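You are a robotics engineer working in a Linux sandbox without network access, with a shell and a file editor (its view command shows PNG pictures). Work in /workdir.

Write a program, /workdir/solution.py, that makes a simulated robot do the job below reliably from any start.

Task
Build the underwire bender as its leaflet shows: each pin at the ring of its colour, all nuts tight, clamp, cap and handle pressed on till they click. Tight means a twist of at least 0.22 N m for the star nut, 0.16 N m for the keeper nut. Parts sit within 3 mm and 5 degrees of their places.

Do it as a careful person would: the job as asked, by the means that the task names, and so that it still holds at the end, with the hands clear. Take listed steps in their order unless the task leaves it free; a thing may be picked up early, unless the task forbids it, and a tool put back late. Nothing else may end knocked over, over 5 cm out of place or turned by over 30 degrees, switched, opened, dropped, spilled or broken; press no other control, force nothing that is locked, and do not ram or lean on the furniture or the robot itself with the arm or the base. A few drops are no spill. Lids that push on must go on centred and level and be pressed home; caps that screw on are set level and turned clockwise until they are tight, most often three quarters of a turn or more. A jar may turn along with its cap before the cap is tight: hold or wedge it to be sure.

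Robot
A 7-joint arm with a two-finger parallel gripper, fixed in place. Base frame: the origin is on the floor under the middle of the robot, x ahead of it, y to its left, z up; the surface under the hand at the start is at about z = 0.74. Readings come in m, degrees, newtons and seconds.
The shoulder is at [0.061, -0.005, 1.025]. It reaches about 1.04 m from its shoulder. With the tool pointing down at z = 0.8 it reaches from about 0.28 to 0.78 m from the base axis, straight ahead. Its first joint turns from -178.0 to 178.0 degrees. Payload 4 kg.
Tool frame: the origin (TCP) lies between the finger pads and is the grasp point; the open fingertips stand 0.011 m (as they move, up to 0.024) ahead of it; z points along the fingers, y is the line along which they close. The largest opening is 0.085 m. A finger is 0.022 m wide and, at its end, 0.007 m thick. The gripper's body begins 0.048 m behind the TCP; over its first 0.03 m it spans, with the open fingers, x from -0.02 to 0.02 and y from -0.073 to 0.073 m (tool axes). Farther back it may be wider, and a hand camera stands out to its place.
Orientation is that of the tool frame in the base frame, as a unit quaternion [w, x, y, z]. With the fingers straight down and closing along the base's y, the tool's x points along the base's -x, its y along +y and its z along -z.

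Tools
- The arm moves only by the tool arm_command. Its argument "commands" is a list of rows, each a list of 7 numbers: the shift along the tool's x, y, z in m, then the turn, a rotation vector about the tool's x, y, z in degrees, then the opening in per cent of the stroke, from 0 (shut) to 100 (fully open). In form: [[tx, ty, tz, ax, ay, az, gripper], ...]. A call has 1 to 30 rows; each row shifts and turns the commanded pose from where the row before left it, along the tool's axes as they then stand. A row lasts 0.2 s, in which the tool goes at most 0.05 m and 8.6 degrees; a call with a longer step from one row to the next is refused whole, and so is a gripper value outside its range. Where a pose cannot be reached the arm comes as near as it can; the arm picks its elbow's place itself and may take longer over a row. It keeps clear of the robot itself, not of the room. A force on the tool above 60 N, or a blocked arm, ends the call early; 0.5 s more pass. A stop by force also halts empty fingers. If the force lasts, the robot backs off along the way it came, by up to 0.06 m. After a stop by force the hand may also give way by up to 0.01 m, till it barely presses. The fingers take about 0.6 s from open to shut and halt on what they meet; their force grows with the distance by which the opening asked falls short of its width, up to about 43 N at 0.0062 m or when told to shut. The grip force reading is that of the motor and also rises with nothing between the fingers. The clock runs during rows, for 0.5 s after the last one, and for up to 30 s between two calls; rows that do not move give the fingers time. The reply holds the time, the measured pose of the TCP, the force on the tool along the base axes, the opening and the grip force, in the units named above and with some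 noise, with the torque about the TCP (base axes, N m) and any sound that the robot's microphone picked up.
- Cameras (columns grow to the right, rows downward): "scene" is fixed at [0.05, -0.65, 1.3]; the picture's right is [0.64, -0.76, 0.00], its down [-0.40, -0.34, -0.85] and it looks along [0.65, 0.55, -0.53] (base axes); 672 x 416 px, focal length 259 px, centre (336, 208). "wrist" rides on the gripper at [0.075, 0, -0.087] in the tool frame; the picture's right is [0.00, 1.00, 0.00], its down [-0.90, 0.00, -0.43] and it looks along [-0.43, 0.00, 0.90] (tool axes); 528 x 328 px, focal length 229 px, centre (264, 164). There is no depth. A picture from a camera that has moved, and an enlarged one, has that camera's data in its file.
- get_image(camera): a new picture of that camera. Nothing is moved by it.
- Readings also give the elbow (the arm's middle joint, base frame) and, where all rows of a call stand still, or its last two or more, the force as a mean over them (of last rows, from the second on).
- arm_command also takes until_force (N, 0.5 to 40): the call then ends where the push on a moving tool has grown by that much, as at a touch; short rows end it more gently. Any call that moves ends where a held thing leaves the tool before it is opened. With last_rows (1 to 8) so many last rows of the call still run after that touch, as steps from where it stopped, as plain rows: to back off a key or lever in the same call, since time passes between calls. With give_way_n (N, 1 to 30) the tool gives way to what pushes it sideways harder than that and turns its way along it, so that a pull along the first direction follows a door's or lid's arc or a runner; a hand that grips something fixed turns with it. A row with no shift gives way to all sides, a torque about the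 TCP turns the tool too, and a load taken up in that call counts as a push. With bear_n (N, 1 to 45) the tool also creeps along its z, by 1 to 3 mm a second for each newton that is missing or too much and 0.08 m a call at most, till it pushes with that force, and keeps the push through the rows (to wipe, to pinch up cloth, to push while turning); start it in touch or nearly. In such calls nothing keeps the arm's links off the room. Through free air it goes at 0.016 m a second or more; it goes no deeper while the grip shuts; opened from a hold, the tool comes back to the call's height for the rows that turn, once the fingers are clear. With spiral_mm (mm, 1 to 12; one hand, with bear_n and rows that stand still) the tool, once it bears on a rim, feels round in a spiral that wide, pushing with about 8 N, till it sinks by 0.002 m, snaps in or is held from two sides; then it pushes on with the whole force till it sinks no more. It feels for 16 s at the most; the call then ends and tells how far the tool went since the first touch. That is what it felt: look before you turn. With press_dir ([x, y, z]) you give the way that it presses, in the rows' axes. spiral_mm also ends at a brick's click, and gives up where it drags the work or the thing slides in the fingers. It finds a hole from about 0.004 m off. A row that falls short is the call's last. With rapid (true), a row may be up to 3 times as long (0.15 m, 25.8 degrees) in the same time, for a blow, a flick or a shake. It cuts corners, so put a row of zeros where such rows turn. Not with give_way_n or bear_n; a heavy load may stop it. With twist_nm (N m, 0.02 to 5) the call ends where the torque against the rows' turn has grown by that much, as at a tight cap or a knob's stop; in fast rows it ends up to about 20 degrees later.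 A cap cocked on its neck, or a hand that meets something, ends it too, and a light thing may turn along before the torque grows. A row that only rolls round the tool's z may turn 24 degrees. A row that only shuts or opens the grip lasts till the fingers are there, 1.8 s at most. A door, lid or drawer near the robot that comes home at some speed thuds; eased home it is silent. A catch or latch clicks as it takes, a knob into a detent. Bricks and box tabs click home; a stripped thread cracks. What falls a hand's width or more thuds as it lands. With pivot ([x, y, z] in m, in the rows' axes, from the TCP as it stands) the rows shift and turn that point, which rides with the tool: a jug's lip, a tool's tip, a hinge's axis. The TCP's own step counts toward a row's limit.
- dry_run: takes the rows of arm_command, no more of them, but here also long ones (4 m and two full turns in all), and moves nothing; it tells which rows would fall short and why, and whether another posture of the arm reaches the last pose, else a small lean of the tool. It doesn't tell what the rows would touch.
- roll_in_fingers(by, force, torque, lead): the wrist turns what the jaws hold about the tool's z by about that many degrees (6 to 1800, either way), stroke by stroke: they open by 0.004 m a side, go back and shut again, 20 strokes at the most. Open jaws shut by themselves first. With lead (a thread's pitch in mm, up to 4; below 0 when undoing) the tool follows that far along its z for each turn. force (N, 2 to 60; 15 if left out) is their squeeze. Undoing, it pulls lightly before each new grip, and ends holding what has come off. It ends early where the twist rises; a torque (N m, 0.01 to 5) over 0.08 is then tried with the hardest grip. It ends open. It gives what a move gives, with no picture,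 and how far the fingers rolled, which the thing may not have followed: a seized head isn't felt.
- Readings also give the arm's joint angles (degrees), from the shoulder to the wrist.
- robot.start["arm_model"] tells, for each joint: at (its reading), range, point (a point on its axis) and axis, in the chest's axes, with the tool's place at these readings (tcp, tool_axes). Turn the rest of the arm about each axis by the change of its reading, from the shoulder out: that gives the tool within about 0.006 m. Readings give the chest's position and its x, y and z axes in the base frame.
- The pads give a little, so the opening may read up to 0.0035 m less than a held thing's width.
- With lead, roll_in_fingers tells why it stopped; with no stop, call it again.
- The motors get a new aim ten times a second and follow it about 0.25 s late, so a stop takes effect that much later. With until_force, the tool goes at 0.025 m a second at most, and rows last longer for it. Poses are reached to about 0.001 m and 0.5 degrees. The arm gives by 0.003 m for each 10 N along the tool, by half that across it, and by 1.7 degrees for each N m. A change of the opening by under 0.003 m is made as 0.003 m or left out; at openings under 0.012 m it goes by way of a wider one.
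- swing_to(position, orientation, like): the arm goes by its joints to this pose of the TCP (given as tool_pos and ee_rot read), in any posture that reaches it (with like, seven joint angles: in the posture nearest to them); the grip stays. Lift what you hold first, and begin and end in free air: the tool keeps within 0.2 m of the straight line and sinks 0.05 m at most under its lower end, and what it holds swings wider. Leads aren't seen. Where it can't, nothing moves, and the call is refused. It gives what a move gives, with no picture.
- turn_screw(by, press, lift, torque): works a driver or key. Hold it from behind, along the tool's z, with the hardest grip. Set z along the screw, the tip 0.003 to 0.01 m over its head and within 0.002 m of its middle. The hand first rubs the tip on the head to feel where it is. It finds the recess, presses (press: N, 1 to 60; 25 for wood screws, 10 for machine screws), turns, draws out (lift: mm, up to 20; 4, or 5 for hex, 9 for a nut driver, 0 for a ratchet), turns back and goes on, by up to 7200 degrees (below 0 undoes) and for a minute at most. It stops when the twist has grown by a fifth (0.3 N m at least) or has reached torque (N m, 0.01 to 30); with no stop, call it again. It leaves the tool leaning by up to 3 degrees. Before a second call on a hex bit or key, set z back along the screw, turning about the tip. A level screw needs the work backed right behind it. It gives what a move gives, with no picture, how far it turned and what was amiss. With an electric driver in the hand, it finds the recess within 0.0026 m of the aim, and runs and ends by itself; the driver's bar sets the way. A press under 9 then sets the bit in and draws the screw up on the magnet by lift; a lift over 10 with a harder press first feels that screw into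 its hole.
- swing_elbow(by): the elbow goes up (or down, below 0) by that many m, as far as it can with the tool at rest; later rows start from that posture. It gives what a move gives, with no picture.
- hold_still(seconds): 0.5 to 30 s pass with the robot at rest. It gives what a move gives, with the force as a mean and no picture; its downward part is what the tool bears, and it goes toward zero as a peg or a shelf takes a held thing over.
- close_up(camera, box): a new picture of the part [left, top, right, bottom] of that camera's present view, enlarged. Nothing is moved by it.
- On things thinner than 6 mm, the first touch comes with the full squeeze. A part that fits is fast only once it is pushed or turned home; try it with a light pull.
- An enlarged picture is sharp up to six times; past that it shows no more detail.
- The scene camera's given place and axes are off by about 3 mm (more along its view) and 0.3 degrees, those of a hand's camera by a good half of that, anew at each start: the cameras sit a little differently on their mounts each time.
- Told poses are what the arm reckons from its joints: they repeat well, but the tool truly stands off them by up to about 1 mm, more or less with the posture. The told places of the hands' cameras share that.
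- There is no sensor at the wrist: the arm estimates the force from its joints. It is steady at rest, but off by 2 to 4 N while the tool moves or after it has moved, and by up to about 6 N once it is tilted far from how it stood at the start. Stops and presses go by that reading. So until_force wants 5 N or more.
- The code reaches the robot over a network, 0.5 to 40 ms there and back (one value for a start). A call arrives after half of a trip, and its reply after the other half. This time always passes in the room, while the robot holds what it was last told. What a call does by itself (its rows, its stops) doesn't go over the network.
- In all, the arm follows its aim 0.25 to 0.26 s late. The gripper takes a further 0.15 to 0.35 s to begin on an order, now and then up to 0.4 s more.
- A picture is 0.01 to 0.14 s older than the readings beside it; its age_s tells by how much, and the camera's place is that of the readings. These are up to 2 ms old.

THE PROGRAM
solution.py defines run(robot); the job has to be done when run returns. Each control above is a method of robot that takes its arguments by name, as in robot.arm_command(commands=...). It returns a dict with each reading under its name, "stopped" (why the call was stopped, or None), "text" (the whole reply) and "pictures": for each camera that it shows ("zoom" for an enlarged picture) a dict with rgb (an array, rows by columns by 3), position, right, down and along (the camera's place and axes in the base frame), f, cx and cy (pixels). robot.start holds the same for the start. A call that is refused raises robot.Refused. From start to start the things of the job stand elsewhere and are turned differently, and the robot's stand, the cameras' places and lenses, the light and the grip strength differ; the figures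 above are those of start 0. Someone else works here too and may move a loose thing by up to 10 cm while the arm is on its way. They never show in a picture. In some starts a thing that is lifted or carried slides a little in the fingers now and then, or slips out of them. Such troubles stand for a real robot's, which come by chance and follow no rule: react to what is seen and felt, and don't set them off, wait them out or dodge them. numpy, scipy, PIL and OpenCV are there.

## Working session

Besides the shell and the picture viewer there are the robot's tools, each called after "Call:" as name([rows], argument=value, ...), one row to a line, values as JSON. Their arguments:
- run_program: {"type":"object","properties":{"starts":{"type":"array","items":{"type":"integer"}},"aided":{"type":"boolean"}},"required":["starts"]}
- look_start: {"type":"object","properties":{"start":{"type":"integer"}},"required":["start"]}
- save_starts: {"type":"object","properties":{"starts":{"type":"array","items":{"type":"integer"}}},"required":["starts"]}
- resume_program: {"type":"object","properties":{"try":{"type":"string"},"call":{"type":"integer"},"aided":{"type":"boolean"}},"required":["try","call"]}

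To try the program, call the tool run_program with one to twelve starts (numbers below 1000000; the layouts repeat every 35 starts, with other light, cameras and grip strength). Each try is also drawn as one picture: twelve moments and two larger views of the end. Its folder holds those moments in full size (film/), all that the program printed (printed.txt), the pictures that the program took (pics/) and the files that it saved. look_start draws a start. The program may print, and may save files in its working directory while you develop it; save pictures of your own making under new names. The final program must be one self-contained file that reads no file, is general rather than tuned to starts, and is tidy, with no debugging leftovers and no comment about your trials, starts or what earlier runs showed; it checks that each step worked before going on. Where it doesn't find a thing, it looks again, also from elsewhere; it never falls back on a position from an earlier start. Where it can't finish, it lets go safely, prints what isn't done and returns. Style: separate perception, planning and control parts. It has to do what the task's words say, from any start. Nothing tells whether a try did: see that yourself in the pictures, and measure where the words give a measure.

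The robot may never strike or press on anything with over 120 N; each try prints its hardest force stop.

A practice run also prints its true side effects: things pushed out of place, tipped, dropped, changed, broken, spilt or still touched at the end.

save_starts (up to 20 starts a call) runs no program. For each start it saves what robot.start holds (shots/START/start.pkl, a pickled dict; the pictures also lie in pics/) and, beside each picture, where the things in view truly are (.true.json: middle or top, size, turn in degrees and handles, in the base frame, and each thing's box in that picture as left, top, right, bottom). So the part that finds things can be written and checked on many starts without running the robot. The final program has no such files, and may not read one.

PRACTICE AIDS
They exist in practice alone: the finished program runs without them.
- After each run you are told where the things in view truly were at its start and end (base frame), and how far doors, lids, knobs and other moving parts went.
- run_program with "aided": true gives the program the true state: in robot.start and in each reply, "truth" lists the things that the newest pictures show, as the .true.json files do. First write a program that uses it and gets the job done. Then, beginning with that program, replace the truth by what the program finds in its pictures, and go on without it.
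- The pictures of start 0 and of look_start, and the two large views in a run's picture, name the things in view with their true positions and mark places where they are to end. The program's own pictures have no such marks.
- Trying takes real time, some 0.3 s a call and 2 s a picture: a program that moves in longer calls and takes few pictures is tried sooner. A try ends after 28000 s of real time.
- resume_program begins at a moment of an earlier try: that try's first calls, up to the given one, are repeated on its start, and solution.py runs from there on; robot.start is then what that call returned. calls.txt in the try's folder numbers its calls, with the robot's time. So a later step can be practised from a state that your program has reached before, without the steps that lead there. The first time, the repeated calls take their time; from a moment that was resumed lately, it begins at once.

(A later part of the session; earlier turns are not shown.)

```bash
cd /workdir && cat src/a_head.py src/b_kit.py
```

```text
"""Builds the underwire bender from its kit, in the order of its leaflet.

Sections: geometry, models of the kit, perception, planning, control, the job.
Lengths are in metres (the kit's drawings in millimetres), angles in degrees.
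"""
import itertools
from dataclasses import dataclass, field
from functools import cached_property

import cv2
import numpy as np
from scipy import ndimage
from scipy.spatial import cKDTree
from scipy.spatial.transform import Rotation

MM = 1e-3
UP = np.array([0.0, 0.0, 1.0])


class Trouble(Exception):
    """A step did not work; it may be tried again."""


# ======================================================================== geometry

def turn(axis, degrees):
    """Rotation matrix about a unit axis, given as a vector or as 'x', 'y' or 'z'."""
    if isinstance(axis, str):
        axis = np.eye(3)["xyz".index(axis)]
    return cv2.Rodrigues(np.radians(degrees) * np.asarray(axis, float))[0]


def frame(position=(0.0, 0.0, 0.0), rotation=None):
    pose = np.eye(4)
    pose[:3, 3] = position
    if rotation is not None:
        pose[:3, :3] = rotation
    return pose


def flat(x, y, z, yaw=0.0):
    return frame((x, y, z), turn("z", yaw))


def inverse(pose):
    return frame(-pose[:3, :3].T @ pose[:3, 3], pose[:3, :3].T)


def carry(pose, points):
    return np.asarray(points) @ pose[:3, :3].T + pose[:3, 3]


def shifted(pose, shift):
    return frame(pose[:3, 3] + shift, pose[:3, :3])


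def nudged(pose, step, pivot):
    """The pose shifted by step[:3] and turned by the vector step[3:] (radians) about a point."""
    rotation = cv2.Rodrigues(np.asarray(step[3:], float))[0]
    return frame(pivot + rotation @ (pose[:3, 3] - pivot) + step[:3], rotation @ pose[:3, :3])


def yaw_of(pose):
    return np.degrees(np.arctan2(pose[1, 0], pose[0, 0]))


def lean_of(pose):
    return np.degrees(np.arccos(np.clip(pose[2, 2], -1.0, 1.0)))


def wrapped(degrees):
    return (degrees + 180.0) % 360.0 - 180.0


def heading(vector):
    return np.degrees(np.arctan2(vector[1], vector[0]))


def unit(vectors):
    return vectors / (np.linalg.norm(vectors, axis=-1, keepdims=True) + 1e-12)


def gap_between(a, b):
    """Distance and angle between two poses."""
    angle = Rotation.from_matrix(a[:3, :3].T @ b[:3, :3]).magnitude()
    return np.linalg.norm(a[:3, 3] - b[:3, 3]), np.degrees(angle)


def arc(x, y, radius, start=0.0, end=360.0, count=48):
    angles = np.radians(np.linspace(start, end, count + 1))
    return np.stack([x + radius * np.cos(angles), y + radius * np.sin(angles)], 1)


def rounded_hull(centres, radius):
    points = np.vstack([arc(x, y, radius) for x, y in centres]).astype(np.float32)
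    hull = cv2.convexHull(points)[:, 0].astype(float)
    return np.vstack([hull, hull[:1]])


def along(line, z, step):
    """Evenly spaced points and tangents on a level polyline."""
    lengths = np.linalg.norm(np.diff(line, axis=0), axis=1)
    run = np.concatenate([[0.0], np.cumsum(lengths)])
    count = max(int(run[-1] / step), 12)
    at = (np.arange(count) + 0.5) * run[-1] / count
    piece = np.searchsorted(run, at) - 1
    tangents = unit(np.diff(line, axis=0))[piece]
    points = line[piece] + tangents * (at - run[piece])[:, None]
    return np.column_stack([points, np.full(count, z)]), np.column_stack([tangents, np.zeros(count)])


class Turned:
    """A solid of revolution about an upright axis; profiles are (radius, height) in mm, bottom up."""

    def __init__(self, outer, bore=None, at=(0.0, 0.0), rims=None):
        self.outer = np.array(outer, float) * MM
        self.bore = None if bore is None else np.array(bore, float) * MM
        self.at = np.array(at, float) * MM
        self.rims = np.array(list(outer) + list(bore or []) if rims is None else rims, float) * MM
        reach = self.outer[:, 0].max()
        self.box = np.array([[*(self.at - reach), self.outer[0, 1]], [*(self.at + reach), self.outer[-1, 1]]])

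    def contains(self, points, skin):
        radius = np.hypot(points[..., 0] - self.at[0], points[..., 1] - self.at[1])
        z = points[..., 2]
        inside = (z > self.outer[0, 1] + skin) & (z < self.outer[-1, 1] - skin)
        inside &= radius < np.interp(z, self.outer[:, 1], self.outer[:, 0]) - skin
        if self.bore is not None:
            inside &= radius > np.interp(z, self.bore[:, 1], self.bore[:, 0], left=-1.0, right=-1.0) + skin
        return inside

    def edges(self, eye, step):
        found = [along(arc(*self.at, radius), z, step) for radius, z in self.rims]
        found += [self._horizon(index, eye, step) for index, corner in enumerate(self.outer)
                  if not (self.rims == corner).all(1).any()]
        toward = eye[:2] - self.at
        bearing = np.arctan2(toward[1], toward[0])
        for (r0, z0), (r1, z1) in zip(self.outer[:-1], self.outer[1:]):
            if z1 - z0 < 2.0 * MM:
                continue
            slope = (r1 - r0) / (z1 - z0)
            cosine = (r0 + slope * (eye[2] - z0)) / (np.linalg.norm(toward) + 1e-9)
            if abs(cosine) > 0.95:
                continue
            count = max(int((z1 - z0) / step), 1)
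            z = z0 + (np.arange(count) + 0.5) / count * (z1 - z0)
            for side in (-1.0, 1.0):
                angle = bearing + side * np.arccos(cosine)
                out = np.array([np.cos(angle), np.sin(angle)])
                points = np.column_stack([self.at + np.outer(r0 + slope * (z - z0), out), z])
                found.append((points, np.tile(unit(np.append(slope * out, 1.0)), (count, 1))))
        return found

    def _horizon(self, index, eye, step):
        """The stretches of a smooth corner's ring that are on the outline, between a face that shows and one that doesn't."""
        radius, z = self.outer[index]
        points, tangents = along(arc(*self.at, radius), z, step)
        sight = np.column_stack([((eye[:2] - points[:, :2]) * (points[:, :2] - self.at)).sum(1) / radius, eye[2] - points[:, 2]])
        profile = np.vstack([self.outer[0] * (0.0, 1.0), self.outer, self.outer[-1] * (0.0, 1.0)])
        below, above = (sight @ (rise, -run) > 0.0 for run, rise in np.diff(profile, axis=0)[index:index + 2])
        return points[below != above], tangents[below != above]


class Slab:
    """A flat solid: a closed outline with holes (closed lines) between two heights, in mm."""

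    def __init__(self, outline, low, high, holes=(), marks=()):
        self.lines = [np.array(line, float) * MM for line in (outline, *holes)]
        self.marks = [np.array(line, float) * MM for line in marks]
        self.low, self.high = low * MM, high * MM
        self.box = np.array([[*self.lines[0].min(0), self.low], [*self.lines[0].max(0), self.high]])
        self.grain = max(0.1 * MM, np.ptp(self.box, axis=0).max() / 1500.0)
        self.corner = self.box[0, :2] - 2 * self.grain

    @cached_property
    def depth(self):
        size = np.ceil((self.box[1, :2] - self.corner) / self.grain).astype(int) + 3
        mask = np.zeros(size[::-1], np.uint8)
        for index, line in enumerate(self.lines):
            cv2.fillPoly(mask, [np.round((line - self.corner) / self.grain).astype(np.int32)], int(index == 0))
        return (cv2.distanceTransform(mask, cv2.DIST_L2, 3) - 1.0) * self.grain

    def contains(self, points, skin):
        cell = np.round((points[..., :2] - self.corner) / self.grain).astype(int)
        depth = self.depth[np.clip(cell[..., 1], 0, self.depth.shape[0] - 1),
                           np.clip(cell[..., 0], 0, self.depth.shape[1] - 1)]
        return (depth > skin) & (points[..., 2] > self.low + skin) & (points[..., 2] < self.high - skin)

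    def edges(self, eye, step):
        found = [along(line, z, step) for line in self.lines for z in (self.low, self.high)]
        return found + [along(line, self.high, step) for line in self.marks]


class Shape:
    """A rigid thing made of solids, in its own frame (z up, origin under its axis)."""

    def __init__(self, *solids):
        self.solids = solids
        corners = np.vstack([solid.box for solid in solids])
        self.box = np.array([corners.min(0), corners.max(0)])
        self.middle = self.box.mean(0)
        self.size = self.box[1] - self.box[0]
        self.is_round = all(isinstance(solid, Turned) for solid in solids)

    @cached_property
    def surface(self):
        """Points on the surface: 2 mm apart, or more on large solids."""
        found = []
        for solid in self.solids:
            step = max(2.0 * MM, np.ptp(solid.box, axis=0).max() / 80.0)
            axes = [np.linspace(low + 0.2 * MM, high - 0.2 * MM, int((high - low) / step) + 2) for low, high in solid.box.T]
            grid = np.stack(np.meshgrid(*axes, indexing="ij"), -1)
            inside = solid.contains(grid, 0.0)
            found.append(grid[inside & ~ndimage.binary_erosion(inside)])
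        return np.vstack(found)

    @cached_property
    def spots(self):
        """A few hundred points scattered over the bulkiest solid, which bears the thing's colour."""
        bulk = max(self.solids, key=lambda solid: np.ptp(solid.box, axis=0).prod())
        return np.random.default_rng(0).permutation(self.surface[bulk.contains(self.surface, 0.0)])[:300]

    def contains(self, points, skin):
        return np.any([solid.contains(points, skin) for solid in self.solids], axis=0)

    def blocks(self, points, eye, skin=0.12 * MM):
        """Which of the points this shape hides from the eye."""
        hidden = np.zeros(len(points), bool)
        rays = eye - points
        rays = np.where(np.abs(rays) < 1e-9, 1e-9, rays)
        for solid in self.solids:
            ends = (solid.box[:, None] - points) / rays
            near, far = np.maximum(ends.min(0).max(1), 0.0), np.minimum(ends.max(0).min(1), 1.0)
            crossing = np.flatnonzero((near < far) & ~hidden)
            if len(crossing):
                share = near[crossing, None] + np.outer((far - near)[crossing], np.linspace(0.0, 1.0, 40) ** 1.5)
                probes = points[crossing, None] + share[..., None] * rays[crossing, None]
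                hidden[crossing] = solid.contains(probes, skin).any(1)
        return hidden

    def edges(self, eye, step):
        """Points and tangents of the edges and outlines that show from the eye."""
        found = [piece for solid in self.solids for piece in solid.edges(eye, step)]
        points, tangents = np.vstack([p for p, _ in found]), np.vstack([t for _, t in found])
        shown = ~self.blocks(points, eye)
        return points[shown], tangents[shown]


# ======================================================================== the kit and the hand

def closed(*pieces):
    line = np.vstack(pieces)
    return np.vstack([line, line[:1]])


def rectangle(x0, x1, y0, y1):
    return closed([(x1, y1), (x0, y1), (x0, y0), (x1, y0)])


def block(x0, x1, y0, y1, z0, z1):
    return Slab(rectangle(x0, x1, y0, y1), z0, z1)


def peg(radius, low, high, at=(0.0, 0.0)):
    return Turned([(radius, low), (radius, high - 1.5), (radius - 1.0, high)], at=at,
                  rims=[(radius, low), (radius - 1.0, high)])


# The base plate's frame: origin on its top at the centre post, x toward the lock hole, y toward the leaflet.
PLATE_THICKNESS = 16.0 * MM
STOP_HOLES = [(78.0 * np.cos(a), 78.0 * np.sin(a)) for a in np.radians([45.0, 70.0, 95.0, 120.0, 145.0])]
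LOCK_HOLE = (97.0, 0.0)
STUDS = [(-124.0, -39.0), (-74.0, -39.0), (-99.0, -65.0)]
ROLLER_PEG, HANDLE_PEG, CLAMP_PEG = (63.0, 0.0), (131.0, 0.0), (-6.0, -36.0)
RING_RADIUS = 11.0
SQUARE_HOLE = rectangle(-6.8, 6.8, -6.8, 6.8)
KEEPER_HOLES = [(25.0, 0.0), (-25.0, 0.0), (0.0, -26.0)]

PLATE = Shape(
    Slab(rounded_hull([(104, 88), (-134, 88), (-134, -76), (104, -76)], 8.0), -16.0, 0.0,
         marks=[arc(*hole, 3.9) for hole in (*STOP_HOLES, LOCK_HOLE)] + [arc(*LOCK_HOLE, RING_RADIUS)]),
    Turned([(7.7, 0.0), (7.7, 8.0)], at=(72.3, 0.0)),
    Turned([(9.7, 0.0), (9.7, 18.0)]), block(-6.5, 6.5, -6.5, 6.5, 18.0, 36.6), peg(5.0, 36.6, 50.0),
    *[Turned([(8.0, 0.0), (8.0, 17.0)], at=stud) for stud in STUDS],
    *[peg(4.0, 17.0, top, stud) for stud, top in zip(STUDS, (47.0, 47.0, 41.0))])

ROLLER = Shape(Turned([(12.0, 0.0), (12.0, 13.4), (11.4, 14.0)], [(4.3, 0.0), (4.3, 13.2), (5.1, 14.0)]))
STOP_PIN = Shape(Turned([(3.5, 0.0), (3.5, 11.0)]), Turned([(8.0, 11.0), (8.0, 33.5), (6.8, 35.0)]))
SHAPES = {
    "base plate": PLATE,
    "thrust washer": Shape(Turned([(19.0, 0.0), (19.0, 7.4), (18.4, 8.0)], [(10.3, 0.0), (10.3, 7.2), (11.1, 8.0)])),
    "bending arm": Shape(
        Slab(closed(arc(0.0, 0.0, 19.0, 43.2, 316.8), arc(131.5, 0.0, 13.0, -90.0, 90.0, 12)), 0.0, 9.0,
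             [arc(0.0, 0.0, 10.3), arc(*LOCK_HOLE, 4.2)]),
        peg(4.0, 9.0, 33.5, ROLLER_PEG), peg(5.0, 9.0, 31.0, HANDLE_PEG)),
    "black lock pin": Shape(Turned([(2.9, 0.0), (3.9, 1.2), (3.9, 29.0)], rims=[(2.9, 0.0)]),
                            Turned([(8.0, 29.0), (8.0, 51.8), (6.8, 53.0)], rims=[(8.0, 29.0), (6.8, 53.0)])),
    "wire former": Shape(
        Slab(closed(arc(0.0, 0.0, 50.0, -122.0, 122.0, 64)), 0.0, 10.0, [SQUARE_HOLE]),
        Slab(arc(0.0, 0.0, 16.0), 10.0, 22.0, [SQUARE_HOLE]), peg(3.0, 10.0, 21.0, CLAMP_PEG)),
    "star nut": Shape(Turned([(11.0, 0.0), (11.0, 7.0)], [(5.3, 0.0), (5.3, 7.0)]),
                      Turned([(16.3, 7.0), (16.3, 18.0)], [(5.3, 7.0), (5.3, 18.0)])),
    "bending roller": ROLLER,
    "wire clamp": Shape(Turned([(9.0, 0.0), (9.0, 14.4), (7.5, 16.0)])),
    "arm handle": Shape(Turned([(10.8, 0.0), (10.8, 21.0), (12.4, 32.0), (12.9, 48.0), (10.9, 58.0), (5.2, 62.0)],
                               rims=[(10.8, 0.0), (10.8, 21.0)])),
    "roller cap": Shape(Turned([(8.0, 0.0), (8.0, 11.5), (6.5, 13.0)])),
    "guide roller": ROLLER,
    "keeper plate": Shape(Slab(rounded_hull(KEEPER_HOLES, 10.0), 0.0, 8.0, [arc(*hole, 4.3) for hole in KEEPER_HOLES])),
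    "keeper nut": Shape(Turned([(7.7, 0.0), (7.7, 6.0)], [(4.3, 0.0), (4.3, 6.0)]),
                        Turned([(11.5, 6.0), (11.5, 18.0)], [(4.3, 6.0), (4.3, 18.0)])),
    "red stop pin": STOP_PIN,
    "green stop pin": STOP_PIN,
    "pin rack": Shape(Slab(rectangle(-18.0, 18.0, -65.0, 65.0), 0.0, 34.0, marks=[arc(0.0, y, 3.9) for y in (-44, 0, 44)])),
    "leaflet": Shape(block(-210.0, 210.0, 0.0, 300.0, -7.0, 0.0)),
}
LEAFLET_LEAN = 30.0
RACK_HOLE_FLOOR = 23.0 * MM

# Colours against that of the bench: lightness, how far it may vary, redness, yellowness.
TINTS = {
    "leaflet": (1.0, 0.4, -0.017, -0.047), "pin rack": (0.76, 0.15, 0.067, 0.118),
    "bending arm": (0.82, 0.15, 0.053, 0.34), "wire former": (0.88, 0.14, -0.022, -0.057),
    "keeper plate": (0.73, 0.15, 0.124, -0.25), "star nut": (0.72, 0.14, -0.118, -0.345),
    "thrust washer": (0.72, 0.16, 0.079, 0.3), "roller cap": (0.75, 0.14, -0.265, -0.18),
    "red stop pin": (0.68, 0.14, 0.42, 0.16), "green stop pin": (0.68, 0.14, -0.235, -0.01),
    "arm handle": (0.66, 0.14, 0.112, 0.12), "wire clamp": (0.72, 0.16, 0.079, 0.3),
    "black lock pin": (0.55, 0.12, -0.008, -0.025), "bending roller": (0.61, 0.11, -0.026, -0.063),
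    "guide roller": (1.1, 0.18, -0.015, -0.046), "keeper nut": (0.92, 0.25, -0.02, -0.056),
}
TAPE_TINT = (0.9, 0.15, 0.051, 0.29)
REVERSIBLE = ("thrust washer", "bending roller", "guide roller", "keeper plate")
STOP_PINS = ("red stop pin", "green stop pin")
PINS = ("black lock pin", *STOP_PINS)
LOOK_ALIKES = ("bending roller", "guide roller", "keeper nut")


@dataclass(frozen=True)
class Pinch:
    """Two opposite faces of a part; lengths in mm."""
    point: tuple            # midway between them
    width: float
    depth: float            # how far the fingertips pass that point while the part stands upright
    across: tuple = None    # the line of closing; None on a round body
    cost: float = 0.0


PINCHES = {
    "thrust washer": [Pinch((0, 0, 4), 38.0, 2.5)],
    "bending arm": [Pinch((56, 0, 4.5), 26.0, 3.0, (0, 1, 0)), Pinch((*ROLLER_PEG, 20), 8.0, 9.5, cost=12.0)],
    "black lock pin": [Pinch((0, 0, 42), 16.0, 8.0), Pinch((0, 0, 48), 16.0, 4.0, cost=5.0)],
    "wire former": [Pinch((0, 0, 16), 32.0, 4.5)],
    "star nut": [Pinch((0, 0, 12), 33.0, 5.5)],
    "bending roller": [Pinch((0, 0, 7), 24.0, 5.0)],
    "wire clamp": [Pinch((0, 0, 8), 18.0, 4.5)],
    "arm handle": [Pinch((0, 0, 39), 25.5, 13.0), Pinch((0, 0, 31), 62.0, 0.0, (0, 0, 1), cost=15.0)],
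    "roller cap": [Pinch((0, 0, 6.5), 16.0, 3.5)],
    "guide roller": [Pinch((0, 0, 7), 24.0, 5.0)],
    "keeper plate": [Pinch((0, -13, 4), 46.0, 2.5, (0, 1, 0)),
                     *[Pinch((side * 12.0, -12.5, 4), 56.0, 2.5, (side * 0.721, 0.693, 0), cost=6.0) for side in (-1, 1)]],
    "keeper nut": [Pinch((0, 0, 12), 23.5, 6.0)],
    **{name: [Pinch((0, 0, 25), 16.0, 9.0), Pinch((0, 0, 30), 16.0, 4.0, cost=5.0)] for name in STOP_PINS},
}


@dataclass(frozen=True)
class Step:
    """One part put in its place; lengths in mm."""
    name: str
    seat: tuple             # where the part's origin goes, in the frame of its carrier
    entry: float            # how far above the seat it first meets its peg or hole
    fit: str = "loose"      # or "press" or "screw"
    carrier: str = None     # the part that bears the seat; None for the base plate
    through: str = None     # a part whose hole it passes on its way to the seat
    twist: float = 0.0      # N m, the least that counts as tight
    lead: float = 0.0       # of the thread


STEPS = [
    Step("thrust washer", (0, 0, 0), 50),
    Step("bending arm", (0, 0, 8), 42),
    Step("black lock pin", (*LOCK_HOLE, -11.5), 29, through="bending arm"),
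    Step("wire former", (0, 0, 18), 32),
    Step("star nut", (0, 0, 40), 10, "screw", twist=0.22, lead=1.5),
    Step("bending roller", (*ROLLER_PEG, 9), 24.5, carrier="bending arm"),
    Step("wire clamp", (*CLAMP_PEG, 10), 11, "press", "wire former"),
    Step("arm handle", (*HANDLE_PEG, 9), 22, "press", "bending arm"),
    Step("roller cap", (*ROLLER_PEG, 24.5), 9, "press", "bending arm"),
    *[Step("guide roller", (*stud, 17), entry) for stud, entry in zip(STUDS, (30, 30, 24))],
    Step("keeper plate", (-99, -39, 31), 16),
    *[Step("keeper nut", (*stud, 39), 8, "screw", twist=0.16, lead=1.25) for stud in STUDS[:2]],
    *[Step(name, (0, 0, -11), 11) for name in STOP_PINS],       # measured from the ring of the pin's colour
]


@dataclass(eq=False)
class Part:
    name: str
    pose: np.ndarray = None         # None while it is held or lost
    seated: bool = False
    last_seen: np.ndarray = None    # where to begin a search for it

    @property
    def shape(self):
        return SHAPES[self.name]

    @property
    def is_round(self):
        return self.shape.is_round

    @property
    def middle(self):
        return carry(self.pose, self.shape.middle)

    @property
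    def points(self):
        return carry(self.pose, self.shape.surface)


BENCH_HEIGHT = 0.74
STROKE = 0.085
PAD_HALF_WIDTH = 0.011
CAMERA_TILT = 25.48
MOUNT = frame((0.075, 0.0, -0.087), turn("z", 90.0) @ turn("x", -CAMERA_TILT))


def fingertip(opening):
    """How far the fingertips stand ahead of the TCP; their linkage swings on an arc."""
    return np.sqrt(0.0575 ** 2 - (opening / 2.0 - 0.0057) ** 2) - 0.033


def finger_boxes(opening):
    """Pads, their carriers and their links as (x0, x1, y0, y1, z0, z1) in mm, in the tool frame."""
    half, tip = opening / 2.0 / MM, fingertip(opening) / MM
    one = [(-11.0, 11.0, half, half + 7.0, tip - 38.0, tip), (-8.0, 8.0, half + 6.0, half + 13.5, tip - 45.0, tip - 5.0),
           (-20.0, 20.0, half, half + 17.0, tip - 50.0, tip - 37.0), (-20.0, 20.0, half, half + 33.0, -48.0, tip - 43.0)]
    return one + [(x0, x1, -y1, -y0, z0, z1) for x0, x1, y0, y1, z0, z1 in one]


BODY_BOXES = [(-20.0, 20.0, -73.0, 73.0, -80.0, -48.0), (-42.0, 42.0, -42.0, 42.0, -320.0, -72.0),
              (42.0, 100.0, -26.0, 26.0, -122.0, -72.0), (42.0, 92.0, -50.0, 50.0, -168.0, -122.0),
              (-62.0, -42.0, -22.0, 22.0, -118.0, -70.0)]
```

```bash
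cd /workdir && cat src/c_vision.py
```

```text
# ======================================================================== perception

class View:
    """A picture with the pose of its camera (x right, y down, z along the view)."""

    def __init__(self, picture, tool, mount, opening):
        axes = np.column_stack([picture["right"], picture["down"], picture["along"]])
        self.tool = frame(tool[:3, 3], Rotation.from_matrix(axes).as_matrix() @ MOUNT[:3, :3].T)
        self.pose, self.opening = self.tool @ mount, opening
        self.f, self.centre = picture["f"], np.array([picture["cx"], picture["cy"]]) - 0.5
        self.rgb = np.asarray(picture["rgb"], np.float32)
        self.size = np.array(self.rgb.shape[1::-1])
        self.smooth = cv2.GaussianBlur(self.rgb, (0, 0), 0.7)
        self.screens = [(Shape(*[block(*box) for box in finger_boxes(opening) + BODY_BOXES[:1]]), self.tool)]

    @property
    def eye(self):
        return self.pose[:3, 3]

    def project(self, points, pose=None):
        local = carry(inverse(self.pose if pose is None else pose), points)
        return self.centre + self.f * local[..., :2] / np.maximum(local[..., 2:], 1e-3)

    def rays(self, pixels):
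        pixels = np.asarray(pixels, float)
        local = np.concatenate([(pixels - self.centre) / self.f, np.ones_like(pixels[..., :1])], -1)
        return local @ self.pose[:3, :3].T

    def on_level(self, pixels, z):
        rays = self.rays(pixels)
        return self.eye + rays * ((z - self.eye[2]) / rays[..., 2:])

    def pixel_size(self, point):
        return max((point - self.eye) @ self.pose[:3, 2], 0.02) / self.f

    def shows(self, points, border=3.0):
        """Which points lie in the picture and are not behind a known screen such as a finger."""
        pixels = self.project(points)
        shown = ((pixels > border) & (pixels < self.size - 1 - border)).all(-1)
        for shape, pose in self.screens:
            back = inverse(pose)
            shown[shown] = ~shape.blocks(carry(back, points[shown]), carry(back, self.eye))
        return shown

    @cached_property
    def clear(self):
        """1 where the picture shows the room, 0 where it shows the hand."""
        mask = np.ones(self.size[::-1], np.float32)
        for box in finger_boxes(self.opening) + BODY_BOXES[:1]:
            corners = np.array(list(itertools.product(box[:2], box[2:4], box[4:]))) * MM
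            pixels = np.clip(self.project(carry(self.tool, corners)), -8000, 8000).astype(np.int32)
            cv2.fillConvexPoly(mask, cv2.convexHull(pixels), 0.0)
        mask[[0, -1]] = mask[:, [0, -1]] = 0.0
        return cv2.erode(mask, np.ones((7, 7), np.uint8))

    @cached_property
    def trust(self):
        """How much each pixel tells about the bench: most where it looks straight down."""
        rows, columns = np.indices(self.clear.shape, np.float32)
        steepness = -unit(self.rays(np.dstack([columns, rows])))[..., 2]
        return (self.clear * np.clip(steepness - 0.55, 0.0, 1.0) ** 2).astype(np.float32)


def grain_of(tone):
    """Edge direction at each pixel as cosine and sine of twice its angle, scaled by its clearness."""
    gx = cv2.Sobel(tone, cv2.CV_32F, 1, 0, scale=0.125)
    gy = cv2.Sobel(tone, cv2.CV_32F, 0, 1, scale=0.125)
    total = np.ones((1, 3), np.float32)
    xx, yy, xy = (cv2.transform(product, total) for product in (gx * gx, gy * gy, gx * gy))
    return np.dstack([xx - yy, 2.0 * xy]) / (xx + yy + 0.15)[..., None]


def sample(image, pixels):
    """Interpolated values of an image at an array of pixel positions."""
    pixels = np.asarray(pixels, np.float32)
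    count, width = pixels.size // 2, 1024
    grid = np.zeros(((count // width + 1) * width, 2), np.float32)
    grid[:count] = pixels.reshape(-1, 2)
    values = cv2.remap(image, grid.reshape(-1, width, 2), None, cv2.INTER_LINEAR, borderMode=cv2.BORDER_REPLICATE)
    return values.reshape(len(grid), -1)[:count].reshape(pixels.shape[:-1] + image.shape[2:])


def visible_edges(view, shape, pose, spacing=4.0):
    """Edge points and tangents of a shape, in its own frame, that a view shows."""
    step = spacing * view.pixel_size(carry(pose, shape.middle))
    points, tangents = shape.edges(carry(inverse(pose), view.eye), step)
    shown = view.shows(carry(pose, points))
    return points[shown], tangents[shown]


def image_normals(view, points, tangents):
    pixels = view.project(points)
    ahead = unit(view.project(points + 0.1 * MM * tangents) - pixels)
    return pixels, np.stack([-ahead[..., 1], ahead[..., 0]], -1)


def edge_peaks(view, pixels, normals, reach):
    """Offsets (px) and strengths (0 to 1) of the picture's edges along each normal."""
    offsets = np.arange(-np.ceil(reach) - 2.0, np.ceil(reach) + 2.5)
    sideways = np.stack([normals[:, 1], -normals[:, 0]], 1)
    line = pixels[:, None] + offsets[None, :, None] * normals[:, None]
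    colours = sum(sample(view.smooth, line + side * sideways[:, None]) for side in (-1.5, 0.0, 1.5)) / 3.0
    slope = np.linalg.norm(colours[:, 2:] - colours[:, :-2], axis=2) / 2.0
    before, here, after = slope[:, :-2], slope[:, 1:-1], slope[:, 2:]
    peak = (here >= before) & (here > after)
    fine = np.where(peak, 0.5 * (before - after) / np.minimum(before - 2.0 * here + after, -1e-6), 0.0)
    return offsets[2:-2] + fine, peak * here ** 2 / (here ** 2 + 0.09 * (colours[:, 2:-2].mean(2) + 8.0))


def pull_of_edges(offsets, strengths, moved, width):
    """For each sample: how far the nearby edges pull it, and how much that counts."""
    apart = offsets - moved[:, None]
    weights = strengths * np.exp(-0.5 * (apart / width) ** 2)
    total = weights.sum(1)
    return (weights * apart).sum(1) / (total + 1e-9), total / (total + 0.25)


def settle(matches, spread, offset, widths):
    """Linear fit of sample motions to edges. matches: (jacobian, offsets, strengths) per view."""
    step = np.zeros(len(spread))
    for width in widths:
        system, side = np.diag(1.0 / spread ** 2), -(offset + step) / spread ** 2
        for jacobian, offsets, strengths in matches:
            pull, weight = pull_of_edges(offsets, strengths, jacobian @ step, width)
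            weighted = jacobian.T * (weight / max(width, 1.0) ** 2 / 4.0)
            system, side = system + weighted @ jacobian, side + weighted @ pull
        step = step + np.linalg.solve(system, side)
    return step


def motion_jacobian(view, points, normals, pivot):
    """Motion of each point along its image normal for a shift and a turn about the pivot."""
    local = carry(inverse(view.pose), points)
    slope = np.column_stack([normals, -(normals * local[:, :2]).sum(1) / local[:, 2]]) * (view.f / local[:, 2:])
    slope = slope @ view.pose[:3, :3].T
    return np.hstack([slope, np.cross(points - pivot, slope)])


def edge_support(views, shape, pose):
    """Share of the shape's edges that the pictures confirm."""
    support = []
    for view in views:
        points, tangents = visible_edges(view, shape, pose)
        if len(points):
            pixels, normals = image_normals(view, carry(pose, points), tangents @ pose[:3, :3].T)
            offsets, strengths = edge_peaks(view, pixels, normals, 3.0)
            support.append((strengths * np.exp(-0.5 * (offsets / 1.2) ** 2)).max(1))
    return float(np.concatenate(support).mean()) if support else 0.0


def align(views, shape, pose, freedom, reach=6.0, pivot=None):
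    """Moves a pose until the shape's edges lie on those of the pictures.

    freedom: rows of (shift, turn vector), each as long as that motion is uncertain.
    """
    freedom = np.asarray(freedom, float)
    moved = np.zeros(len(freedom))
    for width in (reach, max(reach / 2.5, 1.5), 1.2):
        centre = carry(pose, shape.middle) if pivot is None else pivot
        matches = []
        for view in views:
            points, tangents = visible_edges(view, shape, pose)
            if len(points) > 5:
                points = carry(pose, points)
                pixels, normals = image_normals(view, points, tangents @ pose[:3, :3].T)
                jacobian = motion_jacobian(view, points, normals, centre) @ freedom.T
                matches.append((jacobian, *edge_peaks(view, pixels, normals, 2.5 * width + 1.0)))
        step = settle(matches, np.ones(len(freedom)), moved, np.geomspace(width, max(width / 2.0, 0.8), 8))
        pose, moved = nudged(pose, step @ freedom, centre), moved + step
    return pose


def freedoms(shifts=(), turns=()):
    """Rows for align: shift vectors in m and turn vectors in degrees."""
    return [[*s, 0.0, 0.0, 0.0] for s in shifts] + [[0.0, 0.0, 0.0, *np.radians(t)] for t in turns]


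class Chart:
    """A level map of the bench: its frame lies on the bench top, columns run along x, rows along y."""

    def __init__(self, origin, low, high, cell):
        self.origin, self.low, self.cell = origin, np.array(low, float), cell
        self.size = tuple(int(count) for count in (np.array(high) - low) / cell)

    def cells(self, points):
        return (carry(inverse(self.origin), points)[..., :2] - self.low) / self.cell

    def points(self, cells, level=0.0):
        places = self.low + np.asarray(cells) * self.cell
        return carry(self.origin, np.concatenate([places, np.full_like(places[..., :1], level)], -1))

    def fill(self, image, points, value):
        """Paints the outline of the points into an image of the chart."""
        cv2.fillConvexPoly(image, cv2.convexHull(np.round(self.cells(points)).astype(np.int32)), value)

    def lay(self, view, image, level):
        """An image of a view, drawn on the plane at that height over the bench."""
        plane = np.array([[self.cell, 0, self.low[0]], [0, self.cell, self.low[1]], [0, 0, level], [0, 0, 1]])
        lens = np.array([[view.f, 0, view.centre[0]], [0, view.f, view.centre[1]], [0, 0, 1]])
        homography = lens @ (inverse(view.pose) @ self.origin)[:3] @ plane
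        return cv2.warpPerspective(image, homography, self.size, flags=cv2.INTER_LINEAR | cv2.WARP_INVERSE_MAP)

    def merge(self, views, layers, level, doubt):
        """Mean of layers that the views gave for that height; it fades where their trust is under the doubt."""
        total, weights = 0.0, doubt
        for view, layer in zip(views, layers):
            weight = cv2.erode(self.lay(view, view.trust, level), np.ones((3, 3), np.uint8))
            weight = weight.reshape(weight.shape + (1,) * (layer.ndim - 2))
            total, weights = total + weight * layer, weights + weight
        return total / weights

    def grain(self, views, level):
        """Edge directions that the views agree on at that height."""
        layers = (grain_of(self.lay(view, np.sqrt(view.smooth + 8.0), level)) for view in views)
        return cv2.GaussianBlur(self.merge(views, layers, level, 0.004), (0, 0), 0.8)


def stencil(points, tangents, cell):
    """Edge points (about the origin) drawn as a filter that answers to matching edge directions."""
    half = int(np.abs(points[:, :2]).max() / cell) + 2
    image = np.zeros((2 * half + 1, 2 * half + 1, 2), np.float32)
    angle = 2.0 * np.arctan2(tangents[:, 1], tangents[:, 0])
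    column, row = np.round(points[:, :2] / cell + half).astype(int).T
    np.add.at(image, (row, column), -np.column_stack([np.cos(angle), np.sin(angle)]) / len(points))
    return image


def footprint(points, cell):
    """Points (about the origin) drawn as a filter: the mean over their outline less half that around it."""
    half = int(np.abs(points[:, :2]).max() / cell) + 6
    body = np.zeros((2 * half + 1, 2 * half + 1), np.uint8)
    cv2.fillConvexPoly(body, cv2.convexHull(np.round(points[:, :2] / cell + half).astype(np.int32)), 1)
    ring = cv2.dilate(body, np.ones((9, 9), np.uint8)) - cv2.dilate(body, np.ones((3, 3), np.uint8))
    return (body / body.sum() - 0.5 * ring / ring.sum()).astype(np.float32)


def answer(image, kernel):
    return cv2.transform(np.dstack([cv2.filter2D(image[..., k], -1, kernel[..., k], borderType=cv2.BORDER_CONSTANT)
                                    for k in range(2)]), np.ones((1, 2), np.float32))


def peaks(score, count, apart):
    """Cells (column, row) of the highest local maxima."""
    top = (score == cv2.dilate(score, np.ones((2 * apart + 1, 2 * apart + 1), np.uint8))) & (score > 0.0)
    rows, columns = np.nonzero(top)
    order = np.argsort(-score[rows, columns])[:count]
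    return list(zip(columns[order], rows[order]))


def on_bench(spread, turn_spread=0.0, rise=0.0):
    """Freedoms of a thing that stays level."""
    return freedoms([(spread, 0, 0), (0, spread, 0), (0, 0, rise)], [(0, 0, turn_spread)])


def find_plate(view, bench_z):
    """The base plate's pose in a wide picture of the bench, with the share of its edges that were seen."""
    middle = view.on_level(view.size * (0.5, 0.35), bench_z)
    chart = Chart(flat(*middle[:2], bench_z), (-0.55, -0.55), (0.55, 0.55), 3.0 * MM)
    grain = cv2.GaussianBlur(chart.grain([view], PLATE_THICKNESS), (0, 0), 0.8)
    points, tangents = PLATE.edges(10.0 * UP, 1.5 * MM)
    top = np.abs(points[:, 2]) < MM
    guesses = []
    for yaw in range(0, 360, 3):
        rotation = turn("z", yaw)
        score = answer(grain, stencil(points[top] @ rotation.T, tangents[top] @ rotation.T, chart.cell))
        guesses += [(score[row, column], column, row, yaw) for column, row in peaks(score, 2, 15)]
    fits = []
    for _, column, row, yaw in sorted(guesses, reverse=True)[:12]:
        pose = flat(*chart.points((column, row), PLATE_THICKNESS), yaw)
        pose = align([view], PLATE, pose, on_bench(6 * MM, 3.0, 4 * MM), 4.0)
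        fits.append((edge_support([view], PLATE, pose), pose))
    return max(fits, key=lambda fit: fit[0], default=(0.0, None))


def calibrate(views, plate):
    """Fits the plate's pose and the camera's place on the hand to pictures from many sides."""
    mount, moved = MOUNT, np.zeros(12)
    spread = np.array([3 * MM] * 3 + [1e-9, 1e-9, 0.02] + [3 * MM] * 3 + [0.004] * 3)
    for width in (5.0, 3.0, 2.0, 1.5, 1.2, 1.2):
        matches = []
        for view in views:
            view.pose = view.tool @ mount
            points, tangents = visible_edges(view, PLATE, plate, 3.0)
            if len(points) > 20:
                points, axes = carry(plate, points), view.tool[:3, :3]
                pixels, normals = image_normals(view, points, tangents @ plate[:3, :3].T)
                of_plate = motion_jacobian(view, points, normals, plate[:3, 3])
                of_camera = -motion_jacobian(view, points, normals, view.eye)
                matches.append((np.hstack([of_plate, of_camera[:, :3] @ axes, of_camera[:, 3:] @ axes]),
                                *edge_peaks(view, pixels, normals, 2.5 * width + 1.0)))
        step = settle(matches, spread, moved, np.geomspace(width, max(width / 1.5, 0.8), 6))
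        plate, mount, moved = nudged(plate, step[:6], plate[:3, 3]), nudged(mount, step[6:], mount[:3, 3]), moved + step
    for view in views:
        view.pose = view.tool @ mount
    return plate, mount
```

```bash
cd /workdir && cat src/d_scene.py
```

```text
CLOSE_SLACK = 2.0       # gloss makes colours less sure from close by


def tint_of(rgb, white):
    """Lightness, redness and yellowness of colours, against the colour of the bench."""
    tones = np.sqrt((rgb + 4.0) / (np.asarray(white, np.float32) + 4.0))
    red, green, blue = tones[..., 0], tones[..., 1], tones[..., 2]
    lightness = (red + green + blue) / 3.0
    return np.stack([lightness, (red - green) / (lightness + 0.3), ((red + green) / 2.0 - blue) / (lightness + 0.3)], -1)


def likeness(tints, wanted, slack=1.0):
    """From 0 to 1: how well colours match an entry of TINTS, whose leeways the slack widens.

    Dark things take on some of the hue of what they mirror.
    """
    lightness, leeway, *hue = wanted
    hue_leeway = 0.009 + 0.25 * np.hypot(*hue) + 0.25 * max(0.64 - lightness, 0.0)
    misfit = ((tints[..., 0] - lightness) / leeway) ** 2 + ((tints[..., 1:] - hue) ** 2).sum(-1) / hue_leeway ** 2
    return np.exp(-0.5 * misfit / slack ** 2).astype(np.float32)


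def bare(tints):
    """1 for the colours of the bench top and of the tape on it, in light or shade."""
    plain = (np.hypot(tints[..., 1], tints[..., 2]) < 0.035) & (tints[..., 0] > 0.62)
    return (plain | (likeness(tints, TAPE_TINT) > 0.3)).astype(np.float32)


def bench_colour(views, plate):
    """The usual colour of the bench top round the plate."""
    x, y = np.mgrid[-0.4:0.4:0.01, -0.2:0.1:0.01].reshape(2, -1)
    points = np.column_stack([x, y, np.full(len(x), -PLATE_THICKNESS)])
    points = carry(plate, points[((points < PLATE.box[0] - 0.02) | (points > PLATE.box[1] + 0.02))[:, :2].any(1)])
    return np.median(np.vstack([sample(view.rgb, view.project(points[view.shows(points)])) for view in views]), 0)


def colour_support(views, white, name, pose, slack):
    """How well the visible surface of a part at that pose has the part's colour."""
    shape, found = SHAPES[name], []
    for view in views:
        points = shape.spots[~shape.blocks(shape.spots, carry(inverse(pose), view.eye), 0.8 * MM)]
        points = carry(pose, points)
        pixels = view.project(points[view.shows(points)])
        found.append(likeness(tint_of(sample(view.smooth, pixels), white), TINTS[name], slack))
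    found = np.concatenate(found)
    return float(found.sum() / (len(found) + 10.0))


def attitudes(name, tumbled):
    """Poses in which a thing may rest on a level floor, with its middle over the origin."""
    shape, rotations = SHAPES[name], [np.eye(3)]
    if name == "leaflet":
        return [frame(3.5 * MM * UP, turn("x", 90.0 - LEAFLET_LEAN))]
    if shape.is_round and (tumbled or shape.size[2] > 2.0 * shape.size[0]):
        rotations.append(turn("y", 90.0))
    if tumbled and name not in REVERSIBLE:
        rotations.append(turn("y", 180.0))
    return [frame(-(rotation @ shape.middle) + np.abs(rotation[2]) @ shape.size / 2.0 * UP, rotation) for rotation in rotations]


def resting_freedom(shape, pose, spread):
    """How a resting part's pose may differ from a guess: level things stay level, lying ones may lean."""
    if shape.is_round and abs(pose[2, 2]) > 0.9:
        return on_bench(spread, 0.0, 0.6 * MM)
    if shape.is_round:
        return on_bench(spread, 6.0, spread) + freedoms(turns=[8.0 * unit(np.cross(pose[:3, 2], UP))])
    return on_bench(spread, 4.0, 0.6 * MM)


def tipping_axes(shape, pose):
    return [unit(np.cross(pose[:3, 2], UP))] if shape.is_round else [pose[:3, 0], pose[:3, 1]]


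def tipping_freedom(shape, pose):
    return on_bench(4.0 * MM, 6.0, 4.0 * MM) + freedoms(turns=[8.0 * axis for axis in tipping_axes(shape, pose)])


def leaning(shape, pose, slopes, floor):
    """Guesses for a thing that is tipped by each of the slopes, with its lowest point on the floor."""
    guesses = [nudged(pose, np.array([0.0, 0.0, 0.0, *(np.radians(slope) * axis)]), carry(pose, shape.middle))
               for axis in tipping_axes(shape, pose) for slope in slopes]
    return [shifted(guess, (floor - carry(guess, shape.surface)[:, 2].min()) * UP) for guess in guesses]


def plan_outline(shape, rest, step):
    """Points and tangents of the edges that a resting thing shows from above, at their commonest height."""
    points, tangents = shape.edges(carry(inverse(rest), 10.0 * UP), step)
    points, tangents = carry(rest, points), tangents @ rest[:3, :3].T
    beside = cKDTree(points[:, :2]).query_ball_point(points[:, :2], 1.5 * MM + step)
    topmost = np.array([points[others, 2].max() for others in beside]) < points[:, 2] + 3.0 * MM
    near = (np.abs(points[:, 2, None] - points[:, 2]) < 3.0 * MM) & topmost & (points[:, 2] < 0.1)
    main = near[near.sum(1).argmax()]
    return points[main], tangents[main]


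@dataclass(eq=False)
class Sighting:
    score: float
    name: str
    pose: np.ndarray


def rate(views, white, name, pose, freedom=None, reach=3.0, slack=1.0):
    """A guess fitted to the pictures and rated by its edges and its colour."""
    shape = SHAPES[name]
    views = [view for view in views if view.shows(carry(pose, shape.spots[:20])).any()]
    if not views:
        return Sighting(0.0, name, pose)
    pose = align(views, shape, pose, freedom or resting_freedom(shape, pose, 3.0 * MM), reach)
    return Sighting(edge_support(views, shape, pose) * colour_support(views, white, name, pose, slack) ** 0.5, name, pose)


def refine(view, white, name, pose):
    """A resting part's pose from a close picture; a lying one may have rolled, or point the other way."""
    shape = SHAPES[name]
    lying = shape.is_round and abs(pose[2, 2]) < 0.9
    freedom = on_bench(3.0 * MM, 3.0 * (lying or not shape.is_round), 0.4 * MM)

    def best(offsets):
        guesses = [nudged(pose, np.array([x, y, 0.0, 0.0, 0.0, np.radians(yaw)]), carry(pose, shape.middle)) for x, y, yaw in offsets]
        return max((rate([view], white, name, guess, freedom, 10.0, CLOSE_SLACK) for guess in guesses), key=lambda seen: seen.score)

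    seen = best([(0.0, 0.0, 0.0), (0.0, 0.0, 180.0)] if lying else [(0.0, 0.0, 0.0)])
    if seen.score < 0.6:
        yaws = (-8.0, 0.0, 8.0, 172.0, 180.0, 188.0) if lying else (0.0,)
        seen = max(seen, best(itertools.product(*[(-4.0 * MM, 0.0, 4.0 * MM)] * 2, yaws)), key=lambda seen: seen.score)
    return seen


class Finder:
    """Looks for things of known shape and colour in a few views of a patch of the bench."""

    def __init__(self, views, bench, low, high):
        self.views, self.bench = views, bench
        self.charts = [Chart(bench.origin, low, high, cell) for cell in (1.5 * MM, 3.0 * MM)]
        self.tints = [tint_of(view.smooth, bench.white) for view in views]

    def colour(self, chart, test, level):
        """From 0 to 1 for each cell: whether all views pass a test of their tints at that height."""
        layers = (chart.lay(view, np.log1p(8.0 * test(tints)), level) for view, tints in zip(self.views, self.tints))
        return np.expm1(chart.merge(self.views, layers, level, 0.001)) / 8.0

    def _guesses(self, name, rest, floor, count):
        """Poses at which the outline and the colour of a thing seen from above match best."""
        shape, rest = SHAPES[name], shifted(rest, floor * UP)
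        chart = self.charts[int(shape.size.max() > 0.06)]
        points, tangents = plan_outline(shape, rest, chart.cell / 2.0)
        level, body = points[:, 2].mean(), carry(rest, shape.spots)
        grain = chart.grain(self.views, level)
        colour = self.colour(chart, lambda tints: likeness(tints, TINTS[name]), level - 2.0 * MM)
        turns = 1 if shape.is_round and abs(rest[2, 2]) > 0.9 else int(4.5 * np.abs(points[:, :2]).max() / chart.cell)
        best, yaws = np.zeros(chart.size[::-1], np.float32), np.zeros(chart.size[::-1], np.float32)
        for yaw in np.arange(turns) * 360.0 / turns:
            rotation = turn("z", yaw)
            score = 0.1 + answer(grain, stencil(points @ rotation.T, tangents @ rotation.T, chart.cell))
            score *= 0.05 + np.maximum(cv2.filter2D(colour, -1, footprint(body @ rotation.T, chart.cell)), 0.0)
            yaws[score > best] = yaw
            best = np.maximum(best, score)
        best *= ndimage.binary_dilation(np.abs(self.bench.floors(chart) - floor) < MM, iterations=2)
        return [frame(chart.points(cell), chart.origin[:3, :3] @ turn("z", yaws[cell[::-1]])) @ rest
                for cell in peaks(best, count, 5)]

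    def sightings(self, name, floors, tumbled, count):
        guesses = [guess for floor in floors for rest in attitudes(name, tumbled)
                   for guess in self._guesses(name, rest, floor, count)]
        guesses += [nudged(guess, np.array([0.0, 0.0, 0.0, 0.0, 0.0, np.pi]), carry(guess, SHAPES[name].middle))
                    for guess in guesses if abs(guess[2, 2]) < 0.3]
        found = [rate(self.views, self.bench.white, name, guess) for guess in guesses]
        tippable = [seen for seen in found if tumbled and not SHAPES[name].is_round or abs(seen.pose[2, 2]) < 0.3]
        if tippable and name in PINCHES:
            found.append(self._tipped(max(tippable, key=self.bench.plausible)))
        return found

    def _tipped(self, sighting):
        """The sighting, or a better one in which the thing rests with one side on something."""
        shape, best = SHAPES[sighting.name], sighting
        for slopes in ((-40.0, -25.0, -12.0, 12.0, 25.0, 40.0), (-8.0, 0.0, 8.0)):
            found = [rate(self.views, self.bench.white, best.name, guess, tipping_freedom(shape, guess))
                     for guess in leaning(shape, best.pose, slopes, self.bench.z)]
            best = max([best] + found, key=lambda seen: seen.score)
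        return best if best.score > 1.08 * sighting.score else sighting

    def bench_top(self):
        """Corners of the area that has the bench's colour."""
        chart = self.charts[1]
        plain = ndimage.binary_opening(self.colour(chart, bare, 0.0) > 0.5, iterations=2)
        return chart.points(cv2.convexHull(np.argwhere(plain)[:, ::-1].astype(np.int32))[:, 0])

    def clutter(self):
        """Points on whatever stands on the bench and is none of the known things.

        A column is solid up to the height at which some view sees past it, to the bench or to a known thing.
        """
        chart, behind = self.charts[1], []
        for view, tints in zip(self.views, self.tints):
            mask = bare(tints)
            for points in (part.points for part in self.bench.located()):
                points = points[carry(inverse(view.pose), points)[:, 2] > 0.02]
                if len(points):
                    outline = cv2.convexHull(np.round(view.project(points)).astype(np.int32))
                    cv2.fillConvexPoly(mask, outline, 1.0)
                    cv2.polylines(mask, [outline], True, 1.0, 7)
            behind.append(cv2.medianBlur(mask, 5) * view.clear)
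        solid = ndimage.binary_erosion(self.bench.floors(chart) == 0.0, iterations=2, border_value=1)
        found = []
        for level in np.arange(4.0 * MM, 0.15, 5.0 * MM):
            seen = sum(chart.lay(view, view.clear, level) > 0.99 for view in self.views)
            free = sum(chart.lay(view, mask, level) > 0.5 for view, mask in zip(self.views, behind))
            above = solid & (free == 0) & (seen > 0)
            shell = solid & ~ndimage.binary_erosion(above) if found else above & False
            found.append(chart.points(np.argwhere(shell)[:, ::-1], level - 5.0 * MM))
            solid = above
        tall = np.argwhere(solid)[:, ::-1]
        return np.vstack(found + [chart.points(tall, level) for level in np.arange(0.145, 0.25, 0.02)])


class Bench:
    """What is known of the bench and of the things on it."""
    SURE = 0.28

    def __init__(self, plate):
        self.base = Part("base plate", plate, seated=True)
        self.parts = [self.base, Part("leaflet"), Part("pin rack")] + [Part(step.name) for step in STEPS]
        self.white, self.top, self.rings = None, None, {}
        self.clutter, self.mistakes = np.empty((0, 3)), []

    @property
    def plate(self):
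        return self.base.pose

    @property
    def origin(self):
        return shifted(self.plate, -PLATE_THICKNESS * UP)

    @property
    def z(self):
        return self.origin[2, 3]

    def located(self):
        return [part for part in self.parts if part.pose is not None]

    def loose(self, name):
        return [part for part in self.parts if part.name == name and not part.seated]

    def seated(self, name):
        return next(part for part in self.parts if part.name == name and part.seated)

    def seat(self, step):
        """The pose in which a step's part belongs."""
        base = self.plate if step.carrier is None else self.seated(step.carrier).pose
        return base @ frame((np.array(step.seat) + (*self.rings.get(step.name, (0.0, 0.0)), 0.0)) * MM)

    def obstacles(self, without=None):
        return np.vstack([self.clutter, *[part.points for part in self.located() if part is not without]])

    def floors(self, chart):
        """For each cell the height at which a thing would rest there; negative where none can."""
        floors = np.full(chart.size[::-1], -1.0, np.float32)
        chart.fill(floors, self.top, 0.0)
        chart.fill(floors, self.base.points, PLATE_THICKNESS)
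        for part in self.located():
            if part.name == "pin rack":
                chart.fill(floors, part.points, RACK_HOLE_FLOOR)
            elif not part.seated:
                chart.fill(floors, part.points, -1.0)
        return floors

    def screen(self, view, without=None):
        """Tells a view which known things may hide others."""
        view.screens[1:] = [(part.shape, part.pose) for part in self.located() if part is not without]
        return view

    def plausible(self, sighting):
        """A sighting's score, lowered where the thing is unlikely to be; 0 off the bench or inside a known thing."""
        shape = SHAPES[sighting.name]
        middle, points = carry(sighting.pose, shape.middle), carry(sighting.pose, shape.spots)
        if sighting.name in PINCHES and self.inset(middle) < 7.0 * MM:
            return 0.0
        for other in self.located():
            inside = other.shape.contains(carry(inverse(other.pose), points), MM).mean()
            if inside > 0.15 or np.linalg.norm(other.middle - middle) < 10.0 * MM:
                return 0.0
        doubts = sum(name == sighting.name and np.linalg.norm(place - middle) < 8.0 * MM for name, place in self.mistakes)
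        was_found = all(part.last_seen is not None for part in self.loose(sighting.name) if part.pose is None)
        doubts += was_found and np.any(np.linalg.norm(self.clutter - middle, axis=1) < 10.0 * MM)
        reach = np.interp(carry(inverse(self.plate), middle)[0], (-0.53, -0.46, 0.42, 0.47), (0.6, 1.0, 1.0, 0.6))
        return sighting.score * reach * 0.7 ** doubts

    def inset(self, point):
        """How far inside the edge of the bench top a point lies."""
        return cv2.pointPolygonTest(self.top[:, :2].astype(np.float32), (float(point[0]), float(point[1])), True)

    def find_missing(self, finder, tumbled, least=SURE):
        """Looks for all things whose place is unknown, the most striking ones first."""
        for names in [[name] for name in TINTS if name not in LOOK_ALIKES] + [LOOK_ALIKES]:
            missing = [part for part in self.parts if part.name in names and part.pose is None]
            for view in finder.views:
                self.screen(view)
            found = []
            for name in {part.name for part in missing}:
                floors = [RACK_HOLE_FLOOR] if name in STOP_PINS else [0.0]
                floors = {*floors, 0.0, PLATE_THICKNESS} if tumbled and name in PINCHES else floors
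                count = 12 if name in LOOK_ALIKES + ("leaflet",) else 5
                found += finder.sightings(name, floors, tumbled and name in PINCHES, count)
            while missing:
                found = [sighting for sighting in found if any(part.name == sighting.name for part in missing)]
                best = max(found, key=self.plausible, default=None)
                if best is None or self.plausible(best) < least:
                    break
                part = next(part for part in missing if part.name == best.name)
                part.pose = best.pose
                missing.remove(part)
                if len(self.clutter):
                    self.clutter = self.clutter[cKDTree(part.points[:, :2]).query(self.clutter[:, :2])[0] > 12.0 * MM]

    def disown(self, part):
        """Notes that a part is not where it was taken to be."""
        self.mistakes.append((part.name, part.middle))
        part.last_seen, part.pose = part.middle if part.last_seen is None else part.last_seen, None

    def recheck(self, views):
        """Forgets the place of each loose thing that the views should show there and don't."""
        for part in self.located():
            if part.seated or part.name == "leaflet":
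                continue
            spots = carry(part.pose, part.shape.spots[:40])
            showing = [view for view in views if self.screen(view, part).shows(spots).mean() > 0.8
                       and unit(view.eye - part.middle)[2] > 0.75]
            if len(showing) > 1:
                seen = rate(showing, self.white, part.name, part.pose, slack=1.5)
                part.last_seen, part.pose = part.middle, seen.pose if seen.score > self.SURE else None

    def find_rings(self, views):
        """Notes at which of the plate's holes the ring of each stop pin's colour is painted."""
        redness = []
        for hole in STOP_HOLES:
            points = carry(self.plate, np.column_stack([arc(*hole, 7.5), np.zeros(49)]) * MM)
            colours = [sample(view.smooth, view.project(points[view.shows(points)])) for view in views]
            redness.append(np.median(tint_of(np.vstack(colours), self.white)[:, 1]))
        for name in STOP_PINS:
            match = np.array(redness) / TINTS[name][2]
            if match.max() < 0.4:
                raise Trouble(f"the ring for the {name} is not in sight")
            self.rings[name] = STOP_HOLES[match.argmax()]


def fit_hold(view, shape, hold):
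    """A held part's pose in the tool frame, which may have slid along the pads, and how well the picture bears it out."""
    x, y, z = view.tool[:3, :3].T

    def fitted(guess, slide):
        pose = view.tool @ guess
        turns = [3.0 * y, 0.5 * x] + [2.0 * pose[:3, 2]] * (not shape.is_round)
        pose = align([view], shape, pose, freedoms([2.0 * MM * x, 0.7 * MM * y, slide * z], turns), 6.0)
        return inverse(view.tool) @ pose, edge_support([view], shape, pose)

    steady, free = fitted(hold, 0.1 * MM), fitted(hold, 2.0 * MM)
    if steady[1] < 0.55:
        slides = itertools.product(np.arange(-6.0, 7.0, 3.0) * MM, np.arange(-3.0, 10.0, 3.0) * MM, np.radians([-10.0, 0.0, 10.0]))
        guesses = [nudged(hold, np.array([dx, 0.0, dz, 0.0, tilt, 0.0]), fingertip(view.opening) * UP) for dx, dz, tilt in slides]
        free = max([free] + [fitted(guess, 2.0 * MM) for guess in guesses], key=lambda fit: fit[1])
    slid = np.linalg.norm(carry(free[0], shape.middle) - carry(steady[0], shape.middle)) > 1.6 * MM
    return free if slid and free[1] > steady[1] + 0.03 else steady
```

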